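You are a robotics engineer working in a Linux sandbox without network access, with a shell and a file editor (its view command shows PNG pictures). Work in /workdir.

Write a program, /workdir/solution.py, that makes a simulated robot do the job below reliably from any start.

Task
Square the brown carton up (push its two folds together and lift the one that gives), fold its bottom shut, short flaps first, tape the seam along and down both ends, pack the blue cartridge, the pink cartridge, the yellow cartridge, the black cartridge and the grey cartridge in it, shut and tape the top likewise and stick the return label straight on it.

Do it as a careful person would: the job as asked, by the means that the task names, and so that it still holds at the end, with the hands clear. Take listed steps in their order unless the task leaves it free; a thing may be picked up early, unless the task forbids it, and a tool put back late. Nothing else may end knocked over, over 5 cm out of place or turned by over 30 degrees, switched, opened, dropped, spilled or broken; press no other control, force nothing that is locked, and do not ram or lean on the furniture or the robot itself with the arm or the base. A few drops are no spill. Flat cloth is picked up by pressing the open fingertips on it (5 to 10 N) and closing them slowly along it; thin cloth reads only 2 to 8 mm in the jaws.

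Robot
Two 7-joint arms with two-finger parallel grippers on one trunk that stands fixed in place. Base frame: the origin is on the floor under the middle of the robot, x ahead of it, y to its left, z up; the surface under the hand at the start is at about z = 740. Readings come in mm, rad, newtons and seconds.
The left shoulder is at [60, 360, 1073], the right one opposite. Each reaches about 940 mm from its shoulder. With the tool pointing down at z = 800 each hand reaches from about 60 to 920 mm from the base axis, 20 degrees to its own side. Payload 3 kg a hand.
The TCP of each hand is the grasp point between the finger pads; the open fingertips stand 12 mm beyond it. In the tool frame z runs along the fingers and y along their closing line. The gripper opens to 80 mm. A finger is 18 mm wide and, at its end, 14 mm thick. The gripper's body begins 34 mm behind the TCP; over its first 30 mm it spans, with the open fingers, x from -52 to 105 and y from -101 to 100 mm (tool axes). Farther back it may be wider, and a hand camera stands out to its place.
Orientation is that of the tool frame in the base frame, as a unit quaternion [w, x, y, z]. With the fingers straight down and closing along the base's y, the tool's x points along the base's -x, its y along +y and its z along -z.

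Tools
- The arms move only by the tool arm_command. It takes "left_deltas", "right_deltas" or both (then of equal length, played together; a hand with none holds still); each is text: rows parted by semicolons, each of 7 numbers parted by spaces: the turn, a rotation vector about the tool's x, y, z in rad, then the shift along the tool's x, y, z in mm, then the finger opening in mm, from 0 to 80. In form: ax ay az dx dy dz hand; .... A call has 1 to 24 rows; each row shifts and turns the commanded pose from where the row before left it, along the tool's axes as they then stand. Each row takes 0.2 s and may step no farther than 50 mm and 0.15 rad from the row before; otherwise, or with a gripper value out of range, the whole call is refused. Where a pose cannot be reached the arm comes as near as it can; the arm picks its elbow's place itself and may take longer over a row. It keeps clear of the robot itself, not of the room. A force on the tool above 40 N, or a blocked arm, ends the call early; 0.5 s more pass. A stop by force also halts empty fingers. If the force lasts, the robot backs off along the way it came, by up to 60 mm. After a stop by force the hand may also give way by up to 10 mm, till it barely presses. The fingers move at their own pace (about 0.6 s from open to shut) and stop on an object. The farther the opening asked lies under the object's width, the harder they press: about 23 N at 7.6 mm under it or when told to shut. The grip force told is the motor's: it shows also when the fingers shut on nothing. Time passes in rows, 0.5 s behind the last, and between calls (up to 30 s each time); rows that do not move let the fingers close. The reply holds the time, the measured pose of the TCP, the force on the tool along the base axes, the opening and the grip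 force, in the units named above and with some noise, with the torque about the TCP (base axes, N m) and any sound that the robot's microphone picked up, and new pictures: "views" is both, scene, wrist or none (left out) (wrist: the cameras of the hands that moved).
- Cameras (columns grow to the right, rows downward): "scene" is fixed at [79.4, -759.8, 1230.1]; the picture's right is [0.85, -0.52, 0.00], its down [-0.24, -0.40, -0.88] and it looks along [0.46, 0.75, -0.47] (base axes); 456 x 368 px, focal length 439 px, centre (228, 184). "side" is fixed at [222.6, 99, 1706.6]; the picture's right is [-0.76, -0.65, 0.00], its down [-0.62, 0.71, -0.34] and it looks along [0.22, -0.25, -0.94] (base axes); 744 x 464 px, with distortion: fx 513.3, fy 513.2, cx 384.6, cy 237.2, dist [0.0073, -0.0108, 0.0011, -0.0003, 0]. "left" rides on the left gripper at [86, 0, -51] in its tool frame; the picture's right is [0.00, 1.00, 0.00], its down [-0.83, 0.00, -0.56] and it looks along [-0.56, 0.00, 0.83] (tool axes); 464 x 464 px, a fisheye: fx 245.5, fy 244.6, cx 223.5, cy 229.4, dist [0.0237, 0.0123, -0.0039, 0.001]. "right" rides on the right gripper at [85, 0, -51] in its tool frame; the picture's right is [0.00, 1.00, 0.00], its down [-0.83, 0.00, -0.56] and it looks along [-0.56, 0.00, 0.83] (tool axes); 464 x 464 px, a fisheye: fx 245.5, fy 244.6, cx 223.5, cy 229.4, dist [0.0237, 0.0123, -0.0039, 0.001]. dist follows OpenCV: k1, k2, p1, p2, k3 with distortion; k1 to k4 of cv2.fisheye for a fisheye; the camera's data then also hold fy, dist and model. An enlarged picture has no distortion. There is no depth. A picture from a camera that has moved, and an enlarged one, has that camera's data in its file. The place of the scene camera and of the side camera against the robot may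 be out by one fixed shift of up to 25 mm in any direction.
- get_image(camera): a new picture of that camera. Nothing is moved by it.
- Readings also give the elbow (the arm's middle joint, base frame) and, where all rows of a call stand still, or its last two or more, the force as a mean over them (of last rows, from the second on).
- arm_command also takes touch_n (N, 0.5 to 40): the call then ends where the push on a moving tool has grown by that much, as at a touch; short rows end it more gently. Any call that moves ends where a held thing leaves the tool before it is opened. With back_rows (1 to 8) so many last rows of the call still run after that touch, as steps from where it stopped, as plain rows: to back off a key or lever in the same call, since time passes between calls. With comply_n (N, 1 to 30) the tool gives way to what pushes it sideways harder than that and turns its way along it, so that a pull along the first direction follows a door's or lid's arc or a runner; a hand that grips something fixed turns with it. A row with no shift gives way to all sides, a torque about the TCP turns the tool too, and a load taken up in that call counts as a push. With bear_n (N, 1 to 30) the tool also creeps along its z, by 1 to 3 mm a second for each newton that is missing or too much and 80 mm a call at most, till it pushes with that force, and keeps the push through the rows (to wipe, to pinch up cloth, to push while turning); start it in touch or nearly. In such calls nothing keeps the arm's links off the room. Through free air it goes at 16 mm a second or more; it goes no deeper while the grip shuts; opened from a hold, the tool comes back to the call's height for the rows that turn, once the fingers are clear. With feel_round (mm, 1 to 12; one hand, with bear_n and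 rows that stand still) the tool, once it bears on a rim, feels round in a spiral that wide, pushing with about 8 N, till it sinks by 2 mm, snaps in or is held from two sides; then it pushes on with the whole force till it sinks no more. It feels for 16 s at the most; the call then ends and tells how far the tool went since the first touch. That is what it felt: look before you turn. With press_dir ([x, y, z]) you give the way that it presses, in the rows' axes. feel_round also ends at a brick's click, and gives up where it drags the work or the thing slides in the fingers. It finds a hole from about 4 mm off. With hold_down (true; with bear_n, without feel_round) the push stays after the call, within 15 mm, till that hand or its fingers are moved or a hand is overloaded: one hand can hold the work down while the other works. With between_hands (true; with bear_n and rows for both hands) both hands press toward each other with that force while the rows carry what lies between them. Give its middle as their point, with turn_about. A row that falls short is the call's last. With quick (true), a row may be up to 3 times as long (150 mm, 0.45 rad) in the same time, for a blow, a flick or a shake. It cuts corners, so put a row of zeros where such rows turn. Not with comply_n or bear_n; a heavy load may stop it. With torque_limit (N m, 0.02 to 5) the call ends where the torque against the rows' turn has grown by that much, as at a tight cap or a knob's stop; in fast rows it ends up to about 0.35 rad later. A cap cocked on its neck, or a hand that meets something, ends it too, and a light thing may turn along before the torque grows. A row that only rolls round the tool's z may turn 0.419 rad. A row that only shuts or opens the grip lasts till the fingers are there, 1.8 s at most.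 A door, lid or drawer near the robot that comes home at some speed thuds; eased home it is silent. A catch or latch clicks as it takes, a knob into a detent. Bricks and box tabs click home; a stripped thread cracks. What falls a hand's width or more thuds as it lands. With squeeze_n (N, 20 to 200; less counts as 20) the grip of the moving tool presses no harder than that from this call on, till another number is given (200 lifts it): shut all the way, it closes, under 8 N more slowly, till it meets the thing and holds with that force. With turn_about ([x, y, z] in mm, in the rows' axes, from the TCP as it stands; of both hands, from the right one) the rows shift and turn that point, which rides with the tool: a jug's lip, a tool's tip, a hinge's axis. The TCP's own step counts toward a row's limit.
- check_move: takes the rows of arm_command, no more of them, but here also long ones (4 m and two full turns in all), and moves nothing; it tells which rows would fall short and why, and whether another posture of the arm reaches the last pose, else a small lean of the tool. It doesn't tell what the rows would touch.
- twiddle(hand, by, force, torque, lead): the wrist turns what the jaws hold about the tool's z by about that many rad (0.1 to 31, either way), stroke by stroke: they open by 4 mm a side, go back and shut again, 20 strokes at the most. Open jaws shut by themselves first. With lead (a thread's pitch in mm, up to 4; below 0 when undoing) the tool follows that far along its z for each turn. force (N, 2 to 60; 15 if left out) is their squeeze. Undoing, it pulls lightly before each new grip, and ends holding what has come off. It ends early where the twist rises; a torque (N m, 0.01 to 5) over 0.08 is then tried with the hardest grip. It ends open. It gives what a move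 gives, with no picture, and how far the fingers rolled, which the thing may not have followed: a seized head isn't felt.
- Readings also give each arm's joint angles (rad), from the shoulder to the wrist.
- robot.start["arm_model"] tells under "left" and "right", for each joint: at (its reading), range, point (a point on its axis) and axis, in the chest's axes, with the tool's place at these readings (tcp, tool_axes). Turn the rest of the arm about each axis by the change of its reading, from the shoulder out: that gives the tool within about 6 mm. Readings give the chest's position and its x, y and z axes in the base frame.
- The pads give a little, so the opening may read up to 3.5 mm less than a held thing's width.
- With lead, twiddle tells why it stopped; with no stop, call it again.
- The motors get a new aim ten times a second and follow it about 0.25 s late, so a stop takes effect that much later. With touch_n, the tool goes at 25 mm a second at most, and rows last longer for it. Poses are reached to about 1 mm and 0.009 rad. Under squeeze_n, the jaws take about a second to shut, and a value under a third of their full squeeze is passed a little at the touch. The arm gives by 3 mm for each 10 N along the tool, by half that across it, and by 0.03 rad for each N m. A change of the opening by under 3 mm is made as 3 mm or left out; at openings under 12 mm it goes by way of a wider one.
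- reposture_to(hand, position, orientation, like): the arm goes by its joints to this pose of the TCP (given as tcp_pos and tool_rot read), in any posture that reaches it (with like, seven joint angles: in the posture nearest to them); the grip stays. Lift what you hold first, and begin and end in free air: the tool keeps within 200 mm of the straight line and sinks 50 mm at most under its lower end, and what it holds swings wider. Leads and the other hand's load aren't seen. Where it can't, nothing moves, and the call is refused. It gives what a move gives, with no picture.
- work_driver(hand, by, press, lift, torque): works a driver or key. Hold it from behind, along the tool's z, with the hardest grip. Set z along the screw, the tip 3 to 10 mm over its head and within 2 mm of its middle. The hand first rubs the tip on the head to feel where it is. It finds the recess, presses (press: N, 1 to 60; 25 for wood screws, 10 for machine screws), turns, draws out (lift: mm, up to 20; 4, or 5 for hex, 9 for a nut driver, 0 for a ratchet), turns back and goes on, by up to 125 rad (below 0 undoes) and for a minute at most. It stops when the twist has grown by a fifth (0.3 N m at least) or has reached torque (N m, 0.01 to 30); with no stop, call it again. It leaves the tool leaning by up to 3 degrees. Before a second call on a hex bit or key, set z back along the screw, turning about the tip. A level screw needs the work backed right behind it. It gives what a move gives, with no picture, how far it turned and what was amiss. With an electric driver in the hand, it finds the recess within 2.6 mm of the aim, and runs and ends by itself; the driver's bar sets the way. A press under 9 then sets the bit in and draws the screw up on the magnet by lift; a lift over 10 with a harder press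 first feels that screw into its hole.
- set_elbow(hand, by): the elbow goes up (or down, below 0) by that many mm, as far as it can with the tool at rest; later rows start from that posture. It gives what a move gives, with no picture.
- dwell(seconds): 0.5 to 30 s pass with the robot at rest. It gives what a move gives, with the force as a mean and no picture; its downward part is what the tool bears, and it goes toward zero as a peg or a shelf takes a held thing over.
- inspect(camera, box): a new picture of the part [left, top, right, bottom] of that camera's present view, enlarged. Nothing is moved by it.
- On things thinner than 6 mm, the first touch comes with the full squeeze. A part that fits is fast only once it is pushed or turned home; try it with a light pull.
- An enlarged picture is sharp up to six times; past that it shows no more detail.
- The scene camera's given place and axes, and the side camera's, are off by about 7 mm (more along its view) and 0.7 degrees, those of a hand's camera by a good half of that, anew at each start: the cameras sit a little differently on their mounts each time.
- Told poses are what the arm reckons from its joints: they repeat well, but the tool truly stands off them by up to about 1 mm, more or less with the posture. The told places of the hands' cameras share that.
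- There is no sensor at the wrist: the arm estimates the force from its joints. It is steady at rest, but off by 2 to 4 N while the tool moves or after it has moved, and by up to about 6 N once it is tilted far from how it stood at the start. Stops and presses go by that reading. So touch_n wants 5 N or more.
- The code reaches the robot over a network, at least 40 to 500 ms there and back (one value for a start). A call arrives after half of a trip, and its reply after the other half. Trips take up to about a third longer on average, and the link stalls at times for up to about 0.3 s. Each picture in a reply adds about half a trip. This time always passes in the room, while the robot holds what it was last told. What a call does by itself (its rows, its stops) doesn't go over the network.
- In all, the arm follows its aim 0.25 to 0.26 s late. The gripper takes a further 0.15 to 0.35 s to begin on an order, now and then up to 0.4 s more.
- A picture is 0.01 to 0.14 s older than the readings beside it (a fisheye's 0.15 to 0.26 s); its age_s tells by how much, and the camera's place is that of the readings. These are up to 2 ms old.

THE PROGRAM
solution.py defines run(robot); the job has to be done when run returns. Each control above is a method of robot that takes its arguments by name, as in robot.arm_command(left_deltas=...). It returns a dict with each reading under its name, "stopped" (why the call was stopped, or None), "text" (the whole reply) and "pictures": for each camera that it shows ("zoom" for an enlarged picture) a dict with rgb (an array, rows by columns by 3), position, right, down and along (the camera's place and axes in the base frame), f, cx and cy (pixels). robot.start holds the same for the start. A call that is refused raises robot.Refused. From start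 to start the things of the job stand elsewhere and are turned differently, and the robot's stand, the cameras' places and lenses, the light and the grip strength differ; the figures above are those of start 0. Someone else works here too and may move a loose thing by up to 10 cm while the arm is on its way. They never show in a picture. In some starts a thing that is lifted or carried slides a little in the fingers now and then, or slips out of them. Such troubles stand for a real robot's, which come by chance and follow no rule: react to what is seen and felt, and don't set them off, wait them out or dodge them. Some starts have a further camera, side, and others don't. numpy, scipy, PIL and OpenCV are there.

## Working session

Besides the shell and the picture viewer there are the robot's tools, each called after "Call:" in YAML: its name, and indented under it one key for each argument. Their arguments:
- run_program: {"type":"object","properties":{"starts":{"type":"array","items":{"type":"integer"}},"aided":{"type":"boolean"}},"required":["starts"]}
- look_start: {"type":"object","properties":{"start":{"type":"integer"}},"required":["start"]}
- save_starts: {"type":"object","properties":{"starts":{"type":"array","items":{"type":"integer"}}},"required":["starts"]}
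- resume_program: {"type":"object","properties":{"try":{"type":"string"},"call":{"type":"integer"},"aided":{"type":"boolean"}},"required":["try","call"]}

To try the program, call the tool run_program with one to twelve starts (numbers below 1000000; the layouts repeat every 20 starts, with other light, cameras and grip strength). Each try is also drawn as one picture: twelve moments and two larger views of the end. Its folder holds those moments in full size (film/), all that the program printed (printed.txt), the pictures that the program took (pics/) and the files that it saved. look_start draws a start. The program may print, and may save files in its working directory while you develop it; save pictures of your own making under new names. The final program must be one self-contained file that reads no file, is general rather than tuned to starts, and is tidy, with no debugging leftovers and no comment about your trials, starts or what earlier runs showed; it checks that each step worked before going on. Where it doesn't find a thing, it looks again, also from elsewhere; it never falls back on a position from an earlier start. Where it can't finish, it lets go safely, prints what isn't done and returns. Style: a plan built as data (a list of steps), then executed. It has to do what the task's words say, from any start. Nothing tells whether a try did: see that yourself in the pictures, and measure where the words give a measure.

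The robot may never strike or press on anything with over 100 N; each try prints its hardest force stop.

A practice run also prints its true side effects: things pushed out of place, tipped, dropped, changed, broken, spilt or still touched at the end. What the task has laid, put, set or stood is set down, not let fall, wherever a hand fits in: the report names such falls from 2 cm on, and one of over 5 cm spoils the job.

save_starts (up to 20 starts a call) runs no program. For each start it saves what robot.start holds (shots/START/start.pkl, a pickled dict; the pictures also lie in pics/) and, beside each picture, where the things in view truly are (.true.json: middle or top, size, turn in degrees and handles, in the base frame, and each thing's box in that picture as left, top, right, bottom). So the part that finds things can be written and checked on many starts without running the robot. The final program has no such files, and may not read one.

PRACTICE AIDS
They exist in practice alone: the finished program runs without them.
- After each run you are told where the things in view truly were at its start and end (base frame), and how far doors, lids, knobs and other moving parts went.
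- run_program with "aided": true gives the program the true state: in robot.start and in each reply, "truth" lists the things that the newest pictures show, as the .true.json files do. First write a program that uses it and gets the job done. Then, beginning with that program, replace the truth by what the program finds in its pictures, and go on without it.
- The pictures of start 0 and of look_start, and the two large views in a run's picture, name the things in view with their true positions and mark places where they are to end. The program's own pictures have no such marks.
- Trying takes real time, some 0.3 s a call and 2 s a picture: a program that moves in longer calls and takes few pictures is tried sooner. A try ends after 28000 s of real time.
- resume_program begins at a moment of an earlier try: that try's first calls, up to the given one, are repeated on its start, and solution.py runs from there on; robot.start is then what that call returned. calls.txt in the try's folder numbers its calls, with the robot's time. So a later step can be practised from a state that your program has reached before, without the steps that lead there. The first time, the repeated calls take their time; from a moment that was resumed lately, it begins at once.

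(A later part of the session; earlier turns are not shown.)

```bash
cd /workdir; wc -l src/*.py
```

```text
  175 src/a_base.py
  214 src/b_arms.py
  608 src/c_eyes.py
  187 src/d_poses.py
  581 src/e_job.py
   32 src/f_run.py
   17 src/t_truth.py
  129 src/z_dev.py
 1943 total
```

```bash
cd /workdir; cat src/a_base.py src/b_arms.py
```

```text
"""Square up a flat carton, tape its bottom, pack five cartridges, tape its top and label it.

Lengths are in mm, angles in degrees and forces in N, all in the robot's base frame.
"""
import itertools
from collections import Counter, namedtuple

import cv2
import numpy as np
from scipy.optimize import least_squares
from scipy.spatial.transform import Rotation

# ------------------------------------------------------------------ sizes

TABLE = 740.0
SAFE = TABLE + 330                  # a hand at this height clears everything on the table
LENGTH, WIDTH, DEPTH = 220.0, 150.0, 102.0      # the carton between its creases
CARD, FLAP = 3.5, 75.0              # thickness of the card, length of a flap
RIM_INVERTED = TABLE + FLAP + DEPTH     # creases of the upper long flaps, bottom up
RIM_UPRIGHT = TABLE + CARD + DEPTH - 2      # the same, standing on its shut bottom
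FLOOR = TABLE + 2 * CARD            # inside the upright carton
SHORT_DROP = 4.0                    # the short flaps are creased this much lower
CARTRIDGE = np.array([84.0, 24.0, 40.0])
STICKER = np.array([6.5, 0.0, 0.0]), np.array([61.0, 24.0, 31.0])      # middle and size, on both sides of it
CHIP = np.array([-31.0, 0.0, 0.0]), np.array([12.0, 12.0, 40.0])        # the same, on its top
HANDLE = 20.0                       # width of the top of the tape gun's handle
LABEL = np.array([100.0, 64.0])
LABEL_HEIGHT = TABLE + 75           # of the label in its feeder
TIP = 12.0                          # the fingertips stand this far beyond the TCP
FINGER = 14.0                       # thickness of a fingertip
WRIST = 210.0, 88.0                 # the wrist's middle lies this far behind the TCP and off the tool's axis
REACH = 700.0                       # from the shoulder to the wrist's middle
CAMERA = np.array([86.0, 0.0, -51.0])       # in the tool frame
CAMERA_TILT = 34.0                  # its view leans this far from the fingers toward the tool's -x
COLOURS = ('blue', 'pink', 'yellow', 'black', 'grey')
ATTEMPTS = 4                        # at any one step
HANDS = ('left', 'right')
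SIDE = {'left': -1, 'right': 1}
PARKED = {'left': np.array([480, 400, SAFE + 20]), 'right': np.array([400, -650, SAFE + 20])}
X, Y, Z = np.eye(3)


class Trouble(Exception):
    """A step did not work."""


def require(condition, complaint):
    if not condition:
        raise Trouble(complaint)


# ------------------------------------------------------------------ geometry

def sin(angle):
    return np.sin(np.radians(angle))


def cos(angle):
    return np.cos(np.radians(angle))


def wrap(angle, period=360):
    return (angle + period / 2) % period - period / 2


def unit(vector):
    return np.asarray(vector, float) / np.linalg.norm(vector)


def heading(yaw):
    return np.array([cos(yaw), sin(yaw), 0.0])


def yaw_of(vector):
    return np.degrees(np.arctan2(vector[1], vector[0]))


def turn(axis, angle):
    return Rotation.from_rotvec(unit(axis) * np.radians(angle)).as_matrix()


def rotation_vector(matrix):
    return Rotation.from_matrix(matrix).as_rotvec()


def axes(z, x):
    """Orientation with the given z axis and its x axis as near to x as can be."""
    z = unit(z)
    y = unit(np.cross(z, x))
    return np.column_stack([np.cross(y, z), y, z])


def leaning(toward, tilt, x):
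    """Orientation of a hand that points down and leans its wrist toward a direction."""
    return axes(-Z * cos(tilt) - toward * sin(tilt), x)


def sweep(start, end, step):
    return np.linspace(start, end, int(np.ceil(abs(end - start) / step)) + 1)


class Place(namedtuple('Place', 'x y yaw')):
    """A place on the table with its axes: u along the yaw and w to the left of it."""

    @property
    def u(self):
        return heading(self.yaw)

    @property
    def w(self):
        return heading(self.yaw + 90)

    def at(self, u=0.0, w=0.0, z=0.0):
        return np.array([self.x, self.y, z]) + self.u * u + self.w * w

    def shifted(self, u=0.0, w=0.0, yaw=0.0):
        return Place(*self.at(u, w)[:2], self.yaw + yaw)

    def toward(self, other, share):
        return Place(*(a + (b - a) * share for a, b in zip(self, other)))

    def distance(self, other):
        return np.hypot(self.x - other.x, self.y - other.y)

    def near(self, other, distance, angle):
        return self.distance(other) < distance and abs(wrap(self.yaw - other.yaw)) < angle


class Pose(namedtuple('Pose', 'p R grip')):
    """Position, orientation and opening of a hand."""

    def moved(self, shift):
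        return self._replace(p=self.p + shift)

    def raised(self, height):
        return self.moved(Z * max(0.0, height - self.p[2]))

    def opened(self, grip):
        return self._replace(grip=grip)

    def point(self, local):
        return self.p + self.R @ local


class Block(namedtuple('Block', 'p R size')):
    """Middle, axes and size of a square block."""

    def corners(self):
        return self.p + (np.array(list(itertools.product((-0.5, 0.5), repeat=3))) * self.size) @ self.R.T

    def clearance(self, points):
        beyond = np.abs((points - self.p) @ self.R) - self.size / 2
        return (np.linalg.norm(np.maximum(beyond, 0), axis=1) + np.minimum(beyond.max(1), 0)).min()


def standing(place, length, width, low, high):
    return Block(place.at(z=(low + high) / 2), turn(Z, place.yaw), np.array([length, width, high - low]))


def pose_with(local, point, R, grip):
    """The pose that puts a point given in the tool frame on a point in the room."""
    return Pose(point - R @ np.asarray(local, float), R, grip)


def tips_on(point, R, grip, normal):
    """The pose in which both fingertips touch a surface with their edges on both sides of a point."""
    edge = -8 * np.clip(normal @ R[:, 0] / 0.15, -1, 1)
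    return pose_with((edge, 0, TIP - 1), point, R, grip)


def by_hand(pairs):
    """Turn a list of {hand: pose} into {hand: list of poses}."""
    return {hand: [pair[hand] for pair in pairs] for hand in pairs[0]}


# ------------------------------------------------------------------ arms

class Kinematics:
    """Chooses postures of one arm that stay away from its joint limits."""

    def __init__(self, model, chest):
        self.rest = np.array(model['at'])
        self.points = np.array(model['point']) + chest
        self.axes = np.array([unit(axis) for axis in model['axis']])
        self.tcp = np.array(model['tcp']) + chest
        self.tool = np.array(model['tool_axes']).T
        self.low, self.high = np.array(model['range']).T
        self.skew = np.array([np.cross(np.eye(3), axis) for axis in self.axes])

    def forward(self, q):
        """Tool position and orientation, joint points and joint axes for a stack of postures."""
        angle = (q - self.rest)[..., None, None]
        turns = np.eye(3) + np.sin(angle) * self.skew + (1 - np.cos(angle)) * (self.skew @ self.skew)
        R, shift, points, directions = np.tile(np.eye(3), (len(q), 1, 1)), np.zeros((len(q), 3)), [], []
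        for i, point in enumerate(self.points):
            points.append(R @ point + shift)
            directions.append(R @ self.axes[i])
            R = R @ turns[:, i]
            shift = points[-1] - R @ point
        return R @ self.tcp + shift, R @ self.tool, np.stack(points, 1), np.stack(directions, 1)

    def strain(self, q):
        """How awkward the postures are, and the gradient of that."""
        near = np.maximum(0, 0.6 - (q - self.low)) - np.maximum(0, 0.6 - (self.high - q))
        gradient = -6 * near
        gradient[:, 2] += 0.4 * q[:, 2]
        return 3 * (near ** 2).sum(1) + 0.2 * q[:, 2] ** 2, gradient

    def solve(self, pose, q, rounds):
        for k in range(rounds):
            p, R, points, directions = self.forward(q)
            error = np.c_[(pose.p - p) / 300, rotation_vector(pose.R @ R.transpose(0, 2, 1))]
            Jt = np.concatenate([np.cross(directions, p[:, None] - points) / 300, directions], 2)
            J = Jt.transpose(0, 2, 1)
            inverse = Jt @ np.linalg.inv(J @ Jt + 1e-3 * np.eye(6))
            step = inverse @ error[..., None]
            if k < rounds - 4:
                step -= 0.25 * (np.eye(7) - inverse @ J) @ self.strain(q)[1][..., None]
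            step = step[..., 0]
            step *= np.minimum(1, 0.4 / (np.abs(step).max(1, keepdims=True) + 1e-9))
            q = np.clip(q + step, self.low + 0.02, self.high - 0.02)
        return q, self.strain(q)[0] + 100 * np.linalg.norm(error, axis=1)

    def posture(self, poses):
        """The best posture in which to begin a path, and the worst strain along the path."""
        wrist = poses[0].point(-200 * Z) - self.points[0]
        swing = np.arctan2(wrist[1], wrist[0]) * self.axes[0, 2]
        seeds = [[swing, 0.3, 0, 2, bend, 1.2, roll] for bend in (-1.3, 0, 1.3) for roll in (-2.6, -0.8, 1.0)]
        first, worst = self.solve(poses[0], np.array(seeds), 40)
        q = first
        for pose in poses[1:]:
            q, strain = self.solve(pose, q, 16)
            worst = np.maximum(worst, strain)
        return first[worst.argmin()], worst.min()


class Arms:
    """Moves the hands through poses and keeps track of what they were told."""

    def __init__(self, robot):
        self.robot = robot
        self.reading = robot.start
        chest = np.array(robot.start['chest position'], float)
        self.kinematics = {hand: Kinematics(robot.start['arm_model'][hand], chest) for hand in HANDS}
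        self.aim = {hand: self.pose(hand) for hand in HANDS}

    def pose(self, hand):
        quaternion = np.roll(self.reading[hand + '_tool_rot'], -1)
        return Pose(np.array(self.reading[hand + '_tcp_pos'], float),
                    Rotation.from_quat(quaternion).as_matrix(), self.width(hand))

    def width(self, hand):
        return float(np.clip(self.reading[hand + '_grip_width'], 0, 80))

    def force(self, hand):
        return np.array(self.reading[hand + '_wrist_force'], float)

    def shoulder(self, hand):
        return self.kinematics[hand].points[0]

    def strain(self, **paths):
        return max(self.kinematics[hand].posture(path)[1] for hand, path in paths.items())

    def rows(self, paths, step, swing):
        """Cut the paths into rows of equal count for all hands."""
        rows = {hand: [] for hand in paths}
        now = {hand: self.aim[hand] for hand in paths}
        for goals in zip(*paths.values()):
            goals = dict(zip(paths, goals))
            turns = {hand: rotation_vector(now[hand].R.T @ goals[hand].R) for hand in paths}
            count = int(np.ceil(max(max(np.linalg.norm(goals[hand].p - now[hand].p) / step,
                                        np.linalg.norm(turns[hand]) / swing, 1) for hand in paths)))
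            for hand, goal in goals.items():
                R, part = now[hand].R, turns[hand] / count
                for _ in range(count):
                    rows[hand].append([*part, *R.T @ (goal.p - now[hand].p) / count, goal.grip])
                    R = R @ Rotation.from_rotvec(part).as_matrix()
            now = goals
        return rows

    def move(self, step=40, swing=0.14, hold=0, touch=None, slack=6, **paths):
        """Move one hand or both through poses. With touch, tell whether they met something."""
        paths = {hand: [path] if isinstance(path, Pose) else list(path) for hand, path in paths.items()}
        rows = self.rows(paths, step, swing)
        for hand, path in paths.items():
            rows[hand] += [[0] * 6 + [path[-1].grip]] * hold
        options = {'touch_n': touch} if touch else {}
        for i in range(0, len(rows[hand]), 24):
            text = {hand + '_deltas': ';'.join(' '.join('%.5f' % v for v in row) for row in rows[hand][i:i + 24])
                    for hand in paths}
            self.reading = self.robot.arm_command(views='none', **text, **options)
            if self.reading['stopped']:
                for hand in HANDS:
                    grip = rows[hand][i][-1] if hand in paths else self.aim[hand].grip
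                    self.aim[hand] = self.pose(hand).opened(grip)
                require(touch and 'as much as was asked' in self.reading['stopped'], self.reading['stopped'])
                return True
        for hand, path in paths.items():
            self.aim[hand] = path[-1]
        short = [hand for hand in paths if self.shortfall(hand) > slack]
        require(not short, 'the %s hand fell short of its pose' % ' and the '.join(short))
        return False

    def shortfall(self, hand):
        """How far a hand is from its aim, beyond what it gives under load. Its aim follows if it is far."""
        pose, aim = self.pose(hand), self.aim[hand]
        give = np.linalg.norm(self.force(hand))
        miss = max(np.linalg.norm(pose.p - aim.p) - 0.5 * give,
                   75 * np.linalg.norm(rotation_vector(pose.R.T @ aim.R)) - 0.25 * give)
        if miss > 6:
            self.aim[hand] = pose.opened(aim.grip)
        return miss

    def shift(self, shift, *hands, **options):
        return self.move(**{hand: self.aim[hand].moved(shift) for hand in hands}, **options)

    def wait(self, seconds):
        self.reading = self.robot.dwell(seconds=seconds)

    def grip(self, hand, opening):
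        self.move(**{hand: self.aim[hand].opened(opening)}, hold=4)
        return self.width(hand)

    def within_reach(self, hand, pose):
        """The pose, drawn toward the shoulder as far as it has to be for the arm to reach it with ease."""
        for _ in range(40):
            arm = pose.point(-WRIST[0] * Z) - self.shoulder(hand)
            along = arm @ pose.R[:, 2]
            if np.hypot(along, np.sqrt(arm @ arm - along ** 2) - WRIST[1]) < REACH:
                break
            pose = pose.moved(-5 * unit(arm * [1, 1, 0]))
        return pose

    def climb(self, hand, pose, height):
        """The way up from a pose to a height."""
        return [self.within_reach(hand, pose.raised(z)) for z in np.linspace(pose.p[2], height, 5)[1:]]

    def rise(self, *hands, height=SAFE):
        low = {hand: self.climb(hand, self.aim[hand], height) for hand in hands if self.aim[hand].p[2] < height - 1}
        if low:
            self.move(**low, step=48, slack=80)

    def swing_to(self, hand, pose, posture):
        """Go by the joints to a pose, in a posture like the given one. Tell whether there is a way."""
        quaternion = np.roll(Rotation.from_matrix(pose.R).as_quat(), 1)
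        grip = self.aim[hand].grip
        try:
            self.reading = self.robot.reposture_to(hand=hand, position=pose.p.tolist(),
                                                   orientation=quaternion.tolist(), like=posture.tolist())
        except self.robot.Refused:
            return False
        if self.reading['stopped']:
            self.aim[hand] = self.pose(hand).opened(grip)
            raise Trouble(self.reading['stopped'])
        self.aim[hand] = pose.opened(grip)
        return self.shortfall(hand) <= 6

    def travel(self, hand, pose, then):
        """Swing to a pose in a posture that suits the poses that follow; break a wide swing halfway."""
        kinematics = self.kinematics[hand]
        posture, _ = kinematics.posture([pose, *then[::max(1, len(then) // 8)], then[-1]])
        halfway = (posture + self.reading[hand + '_joint angles']) / 2
        p, R = (part[0] for part in kinematics.forward(halfway[None])[:2])
        middle = (self.aim[hand].p + pose.p) / 2
        if np.linalg.norm(p - middle) > 160 or p[2] < min(self.aim[hand].p[2], pose.p[2]) - 35:
            self.swing_to(hand, self.within_reach(hand, Pose(p + (middle - p) / 3, R, 0).raised(middle[2])), halfway)
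        return self.swing_to(hand, pose, posture)

    def bring(self, height=SAFE, **paths):
        """Bring the hands through free air to the beginnings of their paths, but no lower than height."""
        self.rise(*paths, height=height)
        goals = {hand: self.within_reach(hand, path[0].raised(height)) for hand, path in paths.items()}
        waiting = list(paths)
        for aside in (0, 0, 80, 80, 160, 160):
            waiting = [hand for hand in waiting
                       if not self.travel(hand, goals[hand].moved(-SIDE[hand] * aside * Y), paths[hand])]
        require(not waiting, 'there is no way for the %s hand' % ' and the '.join(waiting))
        if any(np.linalg.norm(self.aim[hand].p - goal.p) > 1 for hand, goal in goals.items()):
            self.move(**goals, slack=60)

    def approach(self, height=SAFE, **paths):
        """Bring the hands over the beginnings of their paths and down onto them."""
        self.bring(height, **paths)
        self.move(**{hand: self.climb(hand, path[0], height)[-2::-1] + path[:1] for hand, path in paths.items()},
                  step=30, hold=1)

    def park(self, *hands):
        homes = {hand: Pose(PARKED[hand], axes(-Z, -X), self.aim[hand].grip) for hand in hands}
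        self.bring(**{hand: [home] for hand, home in homes.items() if np.linalg.norm(self.aim[hand].p - home.p) > 1})
```

```bash
cd /workdir; sed -n 1,330p src/c_eyes.py
```

```text
# ------------------------------------------------------------------ pictures

OPEN_TIPS = np.array([[3.8, -42.9, 0.0], [3.8, 42.9, 0.0]])    # their middles in the tool frame


class View:
    """A picture of a hand's fisheye camera, with the camera's mounting error and colour cast taken out."""

    def __init__(self, picture, opening=80, mount=np.zeros(6), white=np.ones(3)):
        self.picture, self.opening = picture, opening
        self.rgb = picture['rgb'].astype(np.float32) / np.float32(white)
        self.focal = np.array([picture['f'], picture.get('fy', picture['f'])])
        self.centre = np.array([picture['cx'], picture['cy']])
        self.told = np.column_stack([picture['right'], picture['down'], picture['along']])
        self.remount(mount)

    def remount(self, mount):
        self.p = self.picture['position'] + self.told @ mount[:3]
        self.R = self.told @ Rotation.from_rotvec(np.radians(mount[3:])).as_matrix()

    def bent(self, angle):
        return angle * np.polyval([*self.picture['dist'][::-1], 1], angle ** 2)

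    def pixels(self, points):
        local = (points - self.p) @ self.R
        radius = np.linalg.norm(local[..., :2], axis=-1, keepdims=True) + 1e-9
        return self.centre + self.focal * local[..., :2] / radius * self.bent(np.arctan2(radius, local[..., 2:]))

    def directions(self, pixels):
        """Lines of sight in the camera's own axes."""
        offset = (pixels - self.centre) / self.focal
        radius = np.linalg.norm(offset, axis=1, keepdims=True) + 1e-9
        angles = np.linspace(0, 1.5, 300)
        angle = np.interp(radius, self.bent(angles), angles)
        return np.c_[offset / radius * np.sin(angle), np.cos(angle)]

    def clear(self, pixels):
        """Which pixels show the room, not the rim of the lens or the fingers."""
        across, down = np.moveaxis((pixels - self.centre) / self.focal, -1, 0)
        inside = (pixels > 1).all(-1) & (pixels < np.array(self.rgb.shape[1::-1]) - 2).all(-1)
        between = (np.abs(across) < self.opening / 200 - 0.14) & (down < 0.55)
        return inside & (np.hypot(across, down) < 1.04) & (between | (down < 0.25))

    def sample(self, points):
        pixels = self.pixels(points).astype(np.float32)
        return cv2.remap(self.rgb, pixels, None, cv2.INTER_LINEAR), self.clear(pixels)

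    def features(self):
        grey = cv2.resize(cv2.cvtColor(self.picture['rgb'], cv2.COLOR_RGB2GRAY), None, fx=2, fy=2,
                          interpolation=cv2.INTER_CUBIC)
        points, descriptors = cv2.SIFT_create(1500, contrastThreshold=0.02).detectAndCompute(grey, None)
        pixels = np.array([point.pt for point in points]) / 2 - 0.375
        keep = self.clear(pixels)
        return self.directions(pixels[keep]), descriptors[keep]


def soft(value, low, high):
    return np.clip((value - low) / (high - low), 0, 1)


def fingertips(views):
    """Lines of sight to the two open fingertips, which are black in all views of their hand."""
    light = np.max([view.rgb.mean(-1) / np.percentile(view.rgb.mean(-1), 90) for view in views], 0)
    pixels = np.indices(light.shape)[::-1].reshape(2, -1).T
    across, down = ((pixels - views[0].centre) / views[0].focal).T
    weights = [soft(light.ravel(), 0.55, 0.4) * (np.hypot(across - side, down - 0.39) < 0.2) for side in (-0.44, 0.44)]
    return views[0].directions(np.array([weight @ pixels / weight.sum() for weight in weights]))


def find_mounts(views, poses):
    """How each hand's camera really sits: lines of sight to the same spot have to meet.

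    The views of each hand end with one that was taken in the given pose of that hand.
    """
    features = [(view, *view.features()) for hand in HANDS for view in views[hand]]
    pairs = []
    for (first, rays, looks), (second, other_rays, other_looks) in itertools.combinations(features, 2):
        matches = cv2.BFMatcher().knnMatch(looks, other_looks, k=2)
        a, b = np.array([(m.queryIdx, m.trainIdx) for m, n in matches if m.distance < 0.75 * n.distance]
                        + [(0, 0)]).T
        pairs.append((first, second, rays[a], other_rays[b]))
    tips = {hand: fingertips(views[hand]) for hand in HANDS}

    def misses(mounts):
        for hand, mount in zip(HANDS, mounts.reshape(2, 6)):
            for view in views[hand]:
                view.remount(mount)
        errors = []
        for first, second, a, b in pairs:
            base, a, b = unit(second.p - first.p), a @ first.R.T, b @ second.R.T
            errors.append(np.cross(a, b) @ base / np.sqrt(2.01 - (a @ base) ** 2 - (b @ base) ** 2))
        return np.degrees(np.concatenate(errors))

    def errors(mounts):
        spots = misses(mounts)[good] / noise
        own = [np.cross(views[hand][-1].R @ ray, poses[hand].point(tip) - views[hand][-1].p) / 0.18
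               for hand in HANDS for ray, tip in zip(tips[hand], OPEN_TIPS)]
        return np.r_[spots / np.sqrt(1 + np.abs(spots)), np.ravel(own), mounts / spread]

    spread, mounts = np.tile([3, 3, 5, 0.35, 0.35, 0.35], 2), np.zeros(12)
    for noise in (0.5, 0.2, 0.1, 0.08):
        good = np.abs(misses(mounts)) < 4 * noise
        mounts = least_squares(errors, mounts, x_scale=spread).x
    return dict(zip(HANDS, mounts.reshape(2, 6)))


def shares(rgb):
    return np.moveaxis(rgb / (rgb.sum(-1, keepdims=True) + 0.02), -1, 0)


def hue(rgb):
    """Runs from 0 for red to 1 for yellow."""
    r, g, b = shares(rgb)
    return (g - b) / np.maximum(r - b, 0.01)


def brown(rgb):
    r, _, b = shares(rgb)
    return soft(r - b, 0.04, 0.19) * soft(np.abs(hue(rgb) - 0.56), 0.25, 0.15)


def green(rgb):
    r, g, b = shares(rgb)
    return soft(g - r, 0.02, 0.11) * soft(g - b, -0.01, 0.01)


def navy(rgb):
    r, _, b = shares(rgb)
    return soft(b - r, 0.02, 0.06) * soft(rgb.mean(-1), 0.55, 0.35)


def neutral(rgb):
    return soft(np.ptp(rgb, axis=-1) / (rgb.sum(-1) + 0.15), 0.12, 0.07)


def blue(rgb):
    r, _, b = shares(rgb)
    return soft(b - r, 0.15, 0.3)


def pink(rgb):
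    r, g, b = shares(rgb)
    return soft(r - g, 0.1, 0.25) * soft(b - g, 0, 0.05)


def yellow(rgb):
    _, g, b = shares(rgb)
    return soft(g - b, 0.15, 0.25) * soft(hue(rgb), 0.62, 0.72)


def black(rgb):
    return neutral(rgb) * soft(rgb.mean(-1), 0.45, 0.25)


def grey(rgb):
    return neutral(rgb) * soft(rgb.mean(-1), 0.15, 0.35) * soft(rgb.mean(-1), 0.95, 0.8)


INKS = {'blue': blue, 'pink': pink, 'yellow': yellow, 'black': black, 'grey': grey}


def white_of(view):
    """The colour of the bare table below a camera."""
    rgb, clear = view.sample(grid(Place(view.p[0] + 40, view.p[1], 0), TABLE, 180, 4))
    rgb, light = rgb[clear], rgb[clear].sum(1)
    return np.median(rgb[(light > np.percentile(light, 60)) & (np.ptp(rgb, axis=1) < 0.12 * light)], 0)


def grid(place, z, half, mm):
    """Points of a level square about a place; rows run along its u and columns along its w."""
    steps = np.arange(-int(half / mm), int(half / mm) + 1) * mm
    return place.at(z=z) + steps[:, None, None] * place.u + steps[None, :, None] * place.w


class Chart:
    """Where a view shows one colour, cast onto a level plane."""

    def __init__(self, view, colour, place, z, half, mm):
        points = grid(place._replace(yaw=0), z, half, mm)
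        self.rgb, clear = view.sample(points)
        self.view, self.p, self.R, self.corner, self.mm = view, view.p, view.R, points[0, 0], mm
        self.clear = clear.astype(np.float32)
        self.mask = colour(self.rgb) * self.clear

    def draw(self, solids):
        """The outline that convex solids would have in this chart."""
        canvas = np.zeros(np.multiply(self.mask.shape, 3), np.uint8)
        for corners in solids:
            rays = (corners - self.view.p) @ self.view.R @ self.R.T
            hits = self.p + rays * (self.corner[2] - self.p[2]) / np.minimum(rays[:, 2:], -1)
            outline = np.int32(((hits - self.corner)[:, 1::-1] / self.mm * 3 + 1) * 16)
            cv2.fillConvexPoly(canvas, cv2.convexHull(outline), 255, shift=4)
        return cv2.resize(canvas, self.mask.shape, interpolation=cv2.INTER_AREA) * self.clear / 255

    def misfit(self, solids, blur):
        stride = max(1, int(blur / self.mm))
        errors = cv2.GaussianBlur(self.draw(solids) - self.mask, None, blur / self.mm)
        return errors[::stride, ::stride].ravel() * stride * self.mm

    def agreement(self, solids):
        """The part of the outline that has the colour inside it and not outside it."""
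        drawn, ring = self.draw(solids), np.ones((2 * int(7 / self.mm) + 1,) * 2, np.uint8)
        inner, outer = drawn - cv2.erode(drawn, ring), (cv2.dilate(drawn, ring) - drawn) * self.clear
        return (inner * self.mask).sum() / (inner.sum() + 1) - (outer * self.mask).sum() / (outer.sum() + 1)


def search(charts, shape, centre, yaws):
    """The place near the charts' centre at which a shape covers their colour best."""
    best = -np.inf, centre
    for yaw in yaws:
        score = 0
        for chart in charts:
            drawn = chart.draw(shape(centre._replace(yaw=yaw)))
            pattern = 2 * drawn - cv2.dilate(drawn, np.ones((2 * int(15 / chart.mm) + 1,) * 2, np.uint8))
            score = score + cv2.filter2D(chart.mask - 0.4 * chart.clear, -1, pattern, borderType=cv2.BORDER_CONSTANT)
        spot = np.unravel_index(score.argmax(), score.shape)
        if score[spot] > best[0]:
            best = score[spot], Place(*(chart.corner[:2] + np.multiply(spot, chart.mm)), yaw)
    return best[1]


def fit(charts, shape, guess, spread, blurs=(12, 6, 3, 1.5)):
    """Adjust the numbers that describe a shape till its outlines match the charts."""
    guess, spread = np.array(guess, float), np.array(spread, float)

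    def errors(values, blur):
        solids = shape(values)
        return np.concatenate([chart.misfit(solids, blur) for chart in charts] + [(values - guess) / spread])

    values = guess
    for blur in blurs:
        for _ in range(4):
            steps = np.diag(np.minimum(spread / 3, max(1, blur / 3)))
            slopes = np.array([(errors(values + step, blur) - errors(values - step, blur)) / (2 * step.max())
                               for step in steps])
            change = -np.linalg.solve(slopes @ slopes.T, slopes @ errors(values, blur))
            values = values + change / max(1, np.abs(change).max() / (3 * blur))
            if np.abs(change).max() < blur / 8:
                break
    return values


def rectangle(view, centre, reach, size, z, mm, yaws):
    """The level rectangle of a size that has the clearest edge on every side, as (contrast, place)."""
    length, width = np.int32(np.round(np.divide(size, 2 * mm)))
    step, found = max(1, round(2 / mm)), []
    for yaw in yaws:
        points = grid(centre._replace(yaw=yaw), z, reach + size[0] / 2 + 5, mm)
        rgb, clear = view.sample(points)
        image, cues = np.log(rgb + 0.05), []
        for axis, half, other in ((0, length, width), (1, width, length)):
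            jump = (np.roll(image, step, axis) - np.roll(image, -step, axis)) * clear[..., None]
            along = 2 * int(other * 0.85) + 1
            edge = np.linalg.norm(cv2.blur(jump, (along, step | 1) if axis == 0 else (step | 1, along)), axis=-1)
            cues += [np.roll(edge, half, axis), np.roll(edge, -half, axis)]
        score = len(cues) / sum(1 / (cue + 0.01) for cue in cues)
        score *= np.linalg.norm(points - centre.at(z=z), axis=-1) <= reach
        found.append((score.max(), Place(*points.reshape(-1, 3)[score.argmax(), :2], yaw)))
    return max(found)


def table_edge(view, near):
    """The place on the table's front edge that is level with a place on it."""
    best = None
    for yaw in range(-12, 13):
        points = grid(Place(near.x - 200, near.y, yaw), TABLE, 400, 3)
        rgb, clear = view.sample(points)
        light = np.log(rgb.sum(-1) + 0.05)
        rise = np.percentile((np.roll(light, -2, 0) - np.roll(light, 2, 0)) * clear, 40, axis=1)
        middle = points[:, len(points) // 2]
        rise *= (middle[:, 0] > 150) & (middle[:, 0] < near.x - 80)
        edges = np.flatnonzero((rise > 0.1) & (rise >= np.roll(rise, 1)) & (rise >= np.roll(rise, -1)))
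        for row in edges[-1:]:
            option = round(middle[row, 0] / 30) + rise[row], Place(*middle[row, :2], yaw)
            best = max(best or option, option)
    require(best, "the table's edge is not to be seen")
    return best[1]


# ------------------------------------------------------------------ shapes of the things

def solid(origin, *edges):
    """The corners of a block that three edges span."""
    return origin + np.array(list(itertools.product((0, 1), repeat=3))) @ np.array(edges)


class Carton(namedtuple('Carton', 'place rim shear near right far left')):
    """The carton with the angle between its walls and the inward angles of its upper flaps.

    It stands with the creases of those flaps at the height rim, or, with no rim, lies with its front wall at place.
    """

    @property
    def middle(self):
        return self.place if self.rim else self.place.shifted(WIDTH / 2 * cos(self.shear))

    def centred(self, middle):
        return self._replace(place=middle if self.rim else middle.shifted(-WIDTH / 2 * cos(self.shear)))

    def with_flaps(self, short=None, long=None):
        ends = {} if short is None else {'left': short, 'right': short}
        sides = {} if long is None else {'near': long, 'far': long}
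        return self._replace(**ends, **sides)

    def numbers(self):
        return [*self.place, *self[2:7 if self.rim else 3]]

    def with_numbers(self, numbers):
        return Carton(Place(*numbers[:3]), self.rim, *numbers[3:], *self[len(numbers) - 1:])

    def shape(self):
        u = self.place.u
        across, up = (self.place.w, Z) if self.rim else (Z, self.place.w)
        slant = WIDTH * (u * cos(self.shear) + across * sin(self.shear))
        corner = self.place.at(z=self.rim - DEPTH / 2) - slant / 2 if self.rim else self.place.at(z=TABLE + CARD)
        corner = corner - u * LENGTH / 2
        solids = [solid(np.r_[corner[:2], TABLE], u * LENGTH, slant, Z)] if self.rim else []     # the shade within
        lower = 90 if self.rim == RIM_UPRIGHT else 0
        for edge, upper, drop in zip((u * LENGTH, slant, -u * LENGTH, -slant), self[3:], (0, SHORT_DROP) * 2):
            along = unit(edge)
            inward = across * (along @ u) - u * (along @ across)
            solids.append(solid(corner - up * (DEPTH / 2 - drop), edge, -inward * CARD, up * (DEPTH - 2 * drop)))
            for end, angle in ((up, upper), (-up, lower)):
                solids.append(solid(corner + end * (DEPTH / 2 - drop) + along * 4, edge - along * 8,
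                                    FLAP * (end * cos(angle) + inward * sin(angle)),
                                    CARD * (end * sin(angle) - inward * cos(angle))))
            corner = corner + edge
        return solids
```

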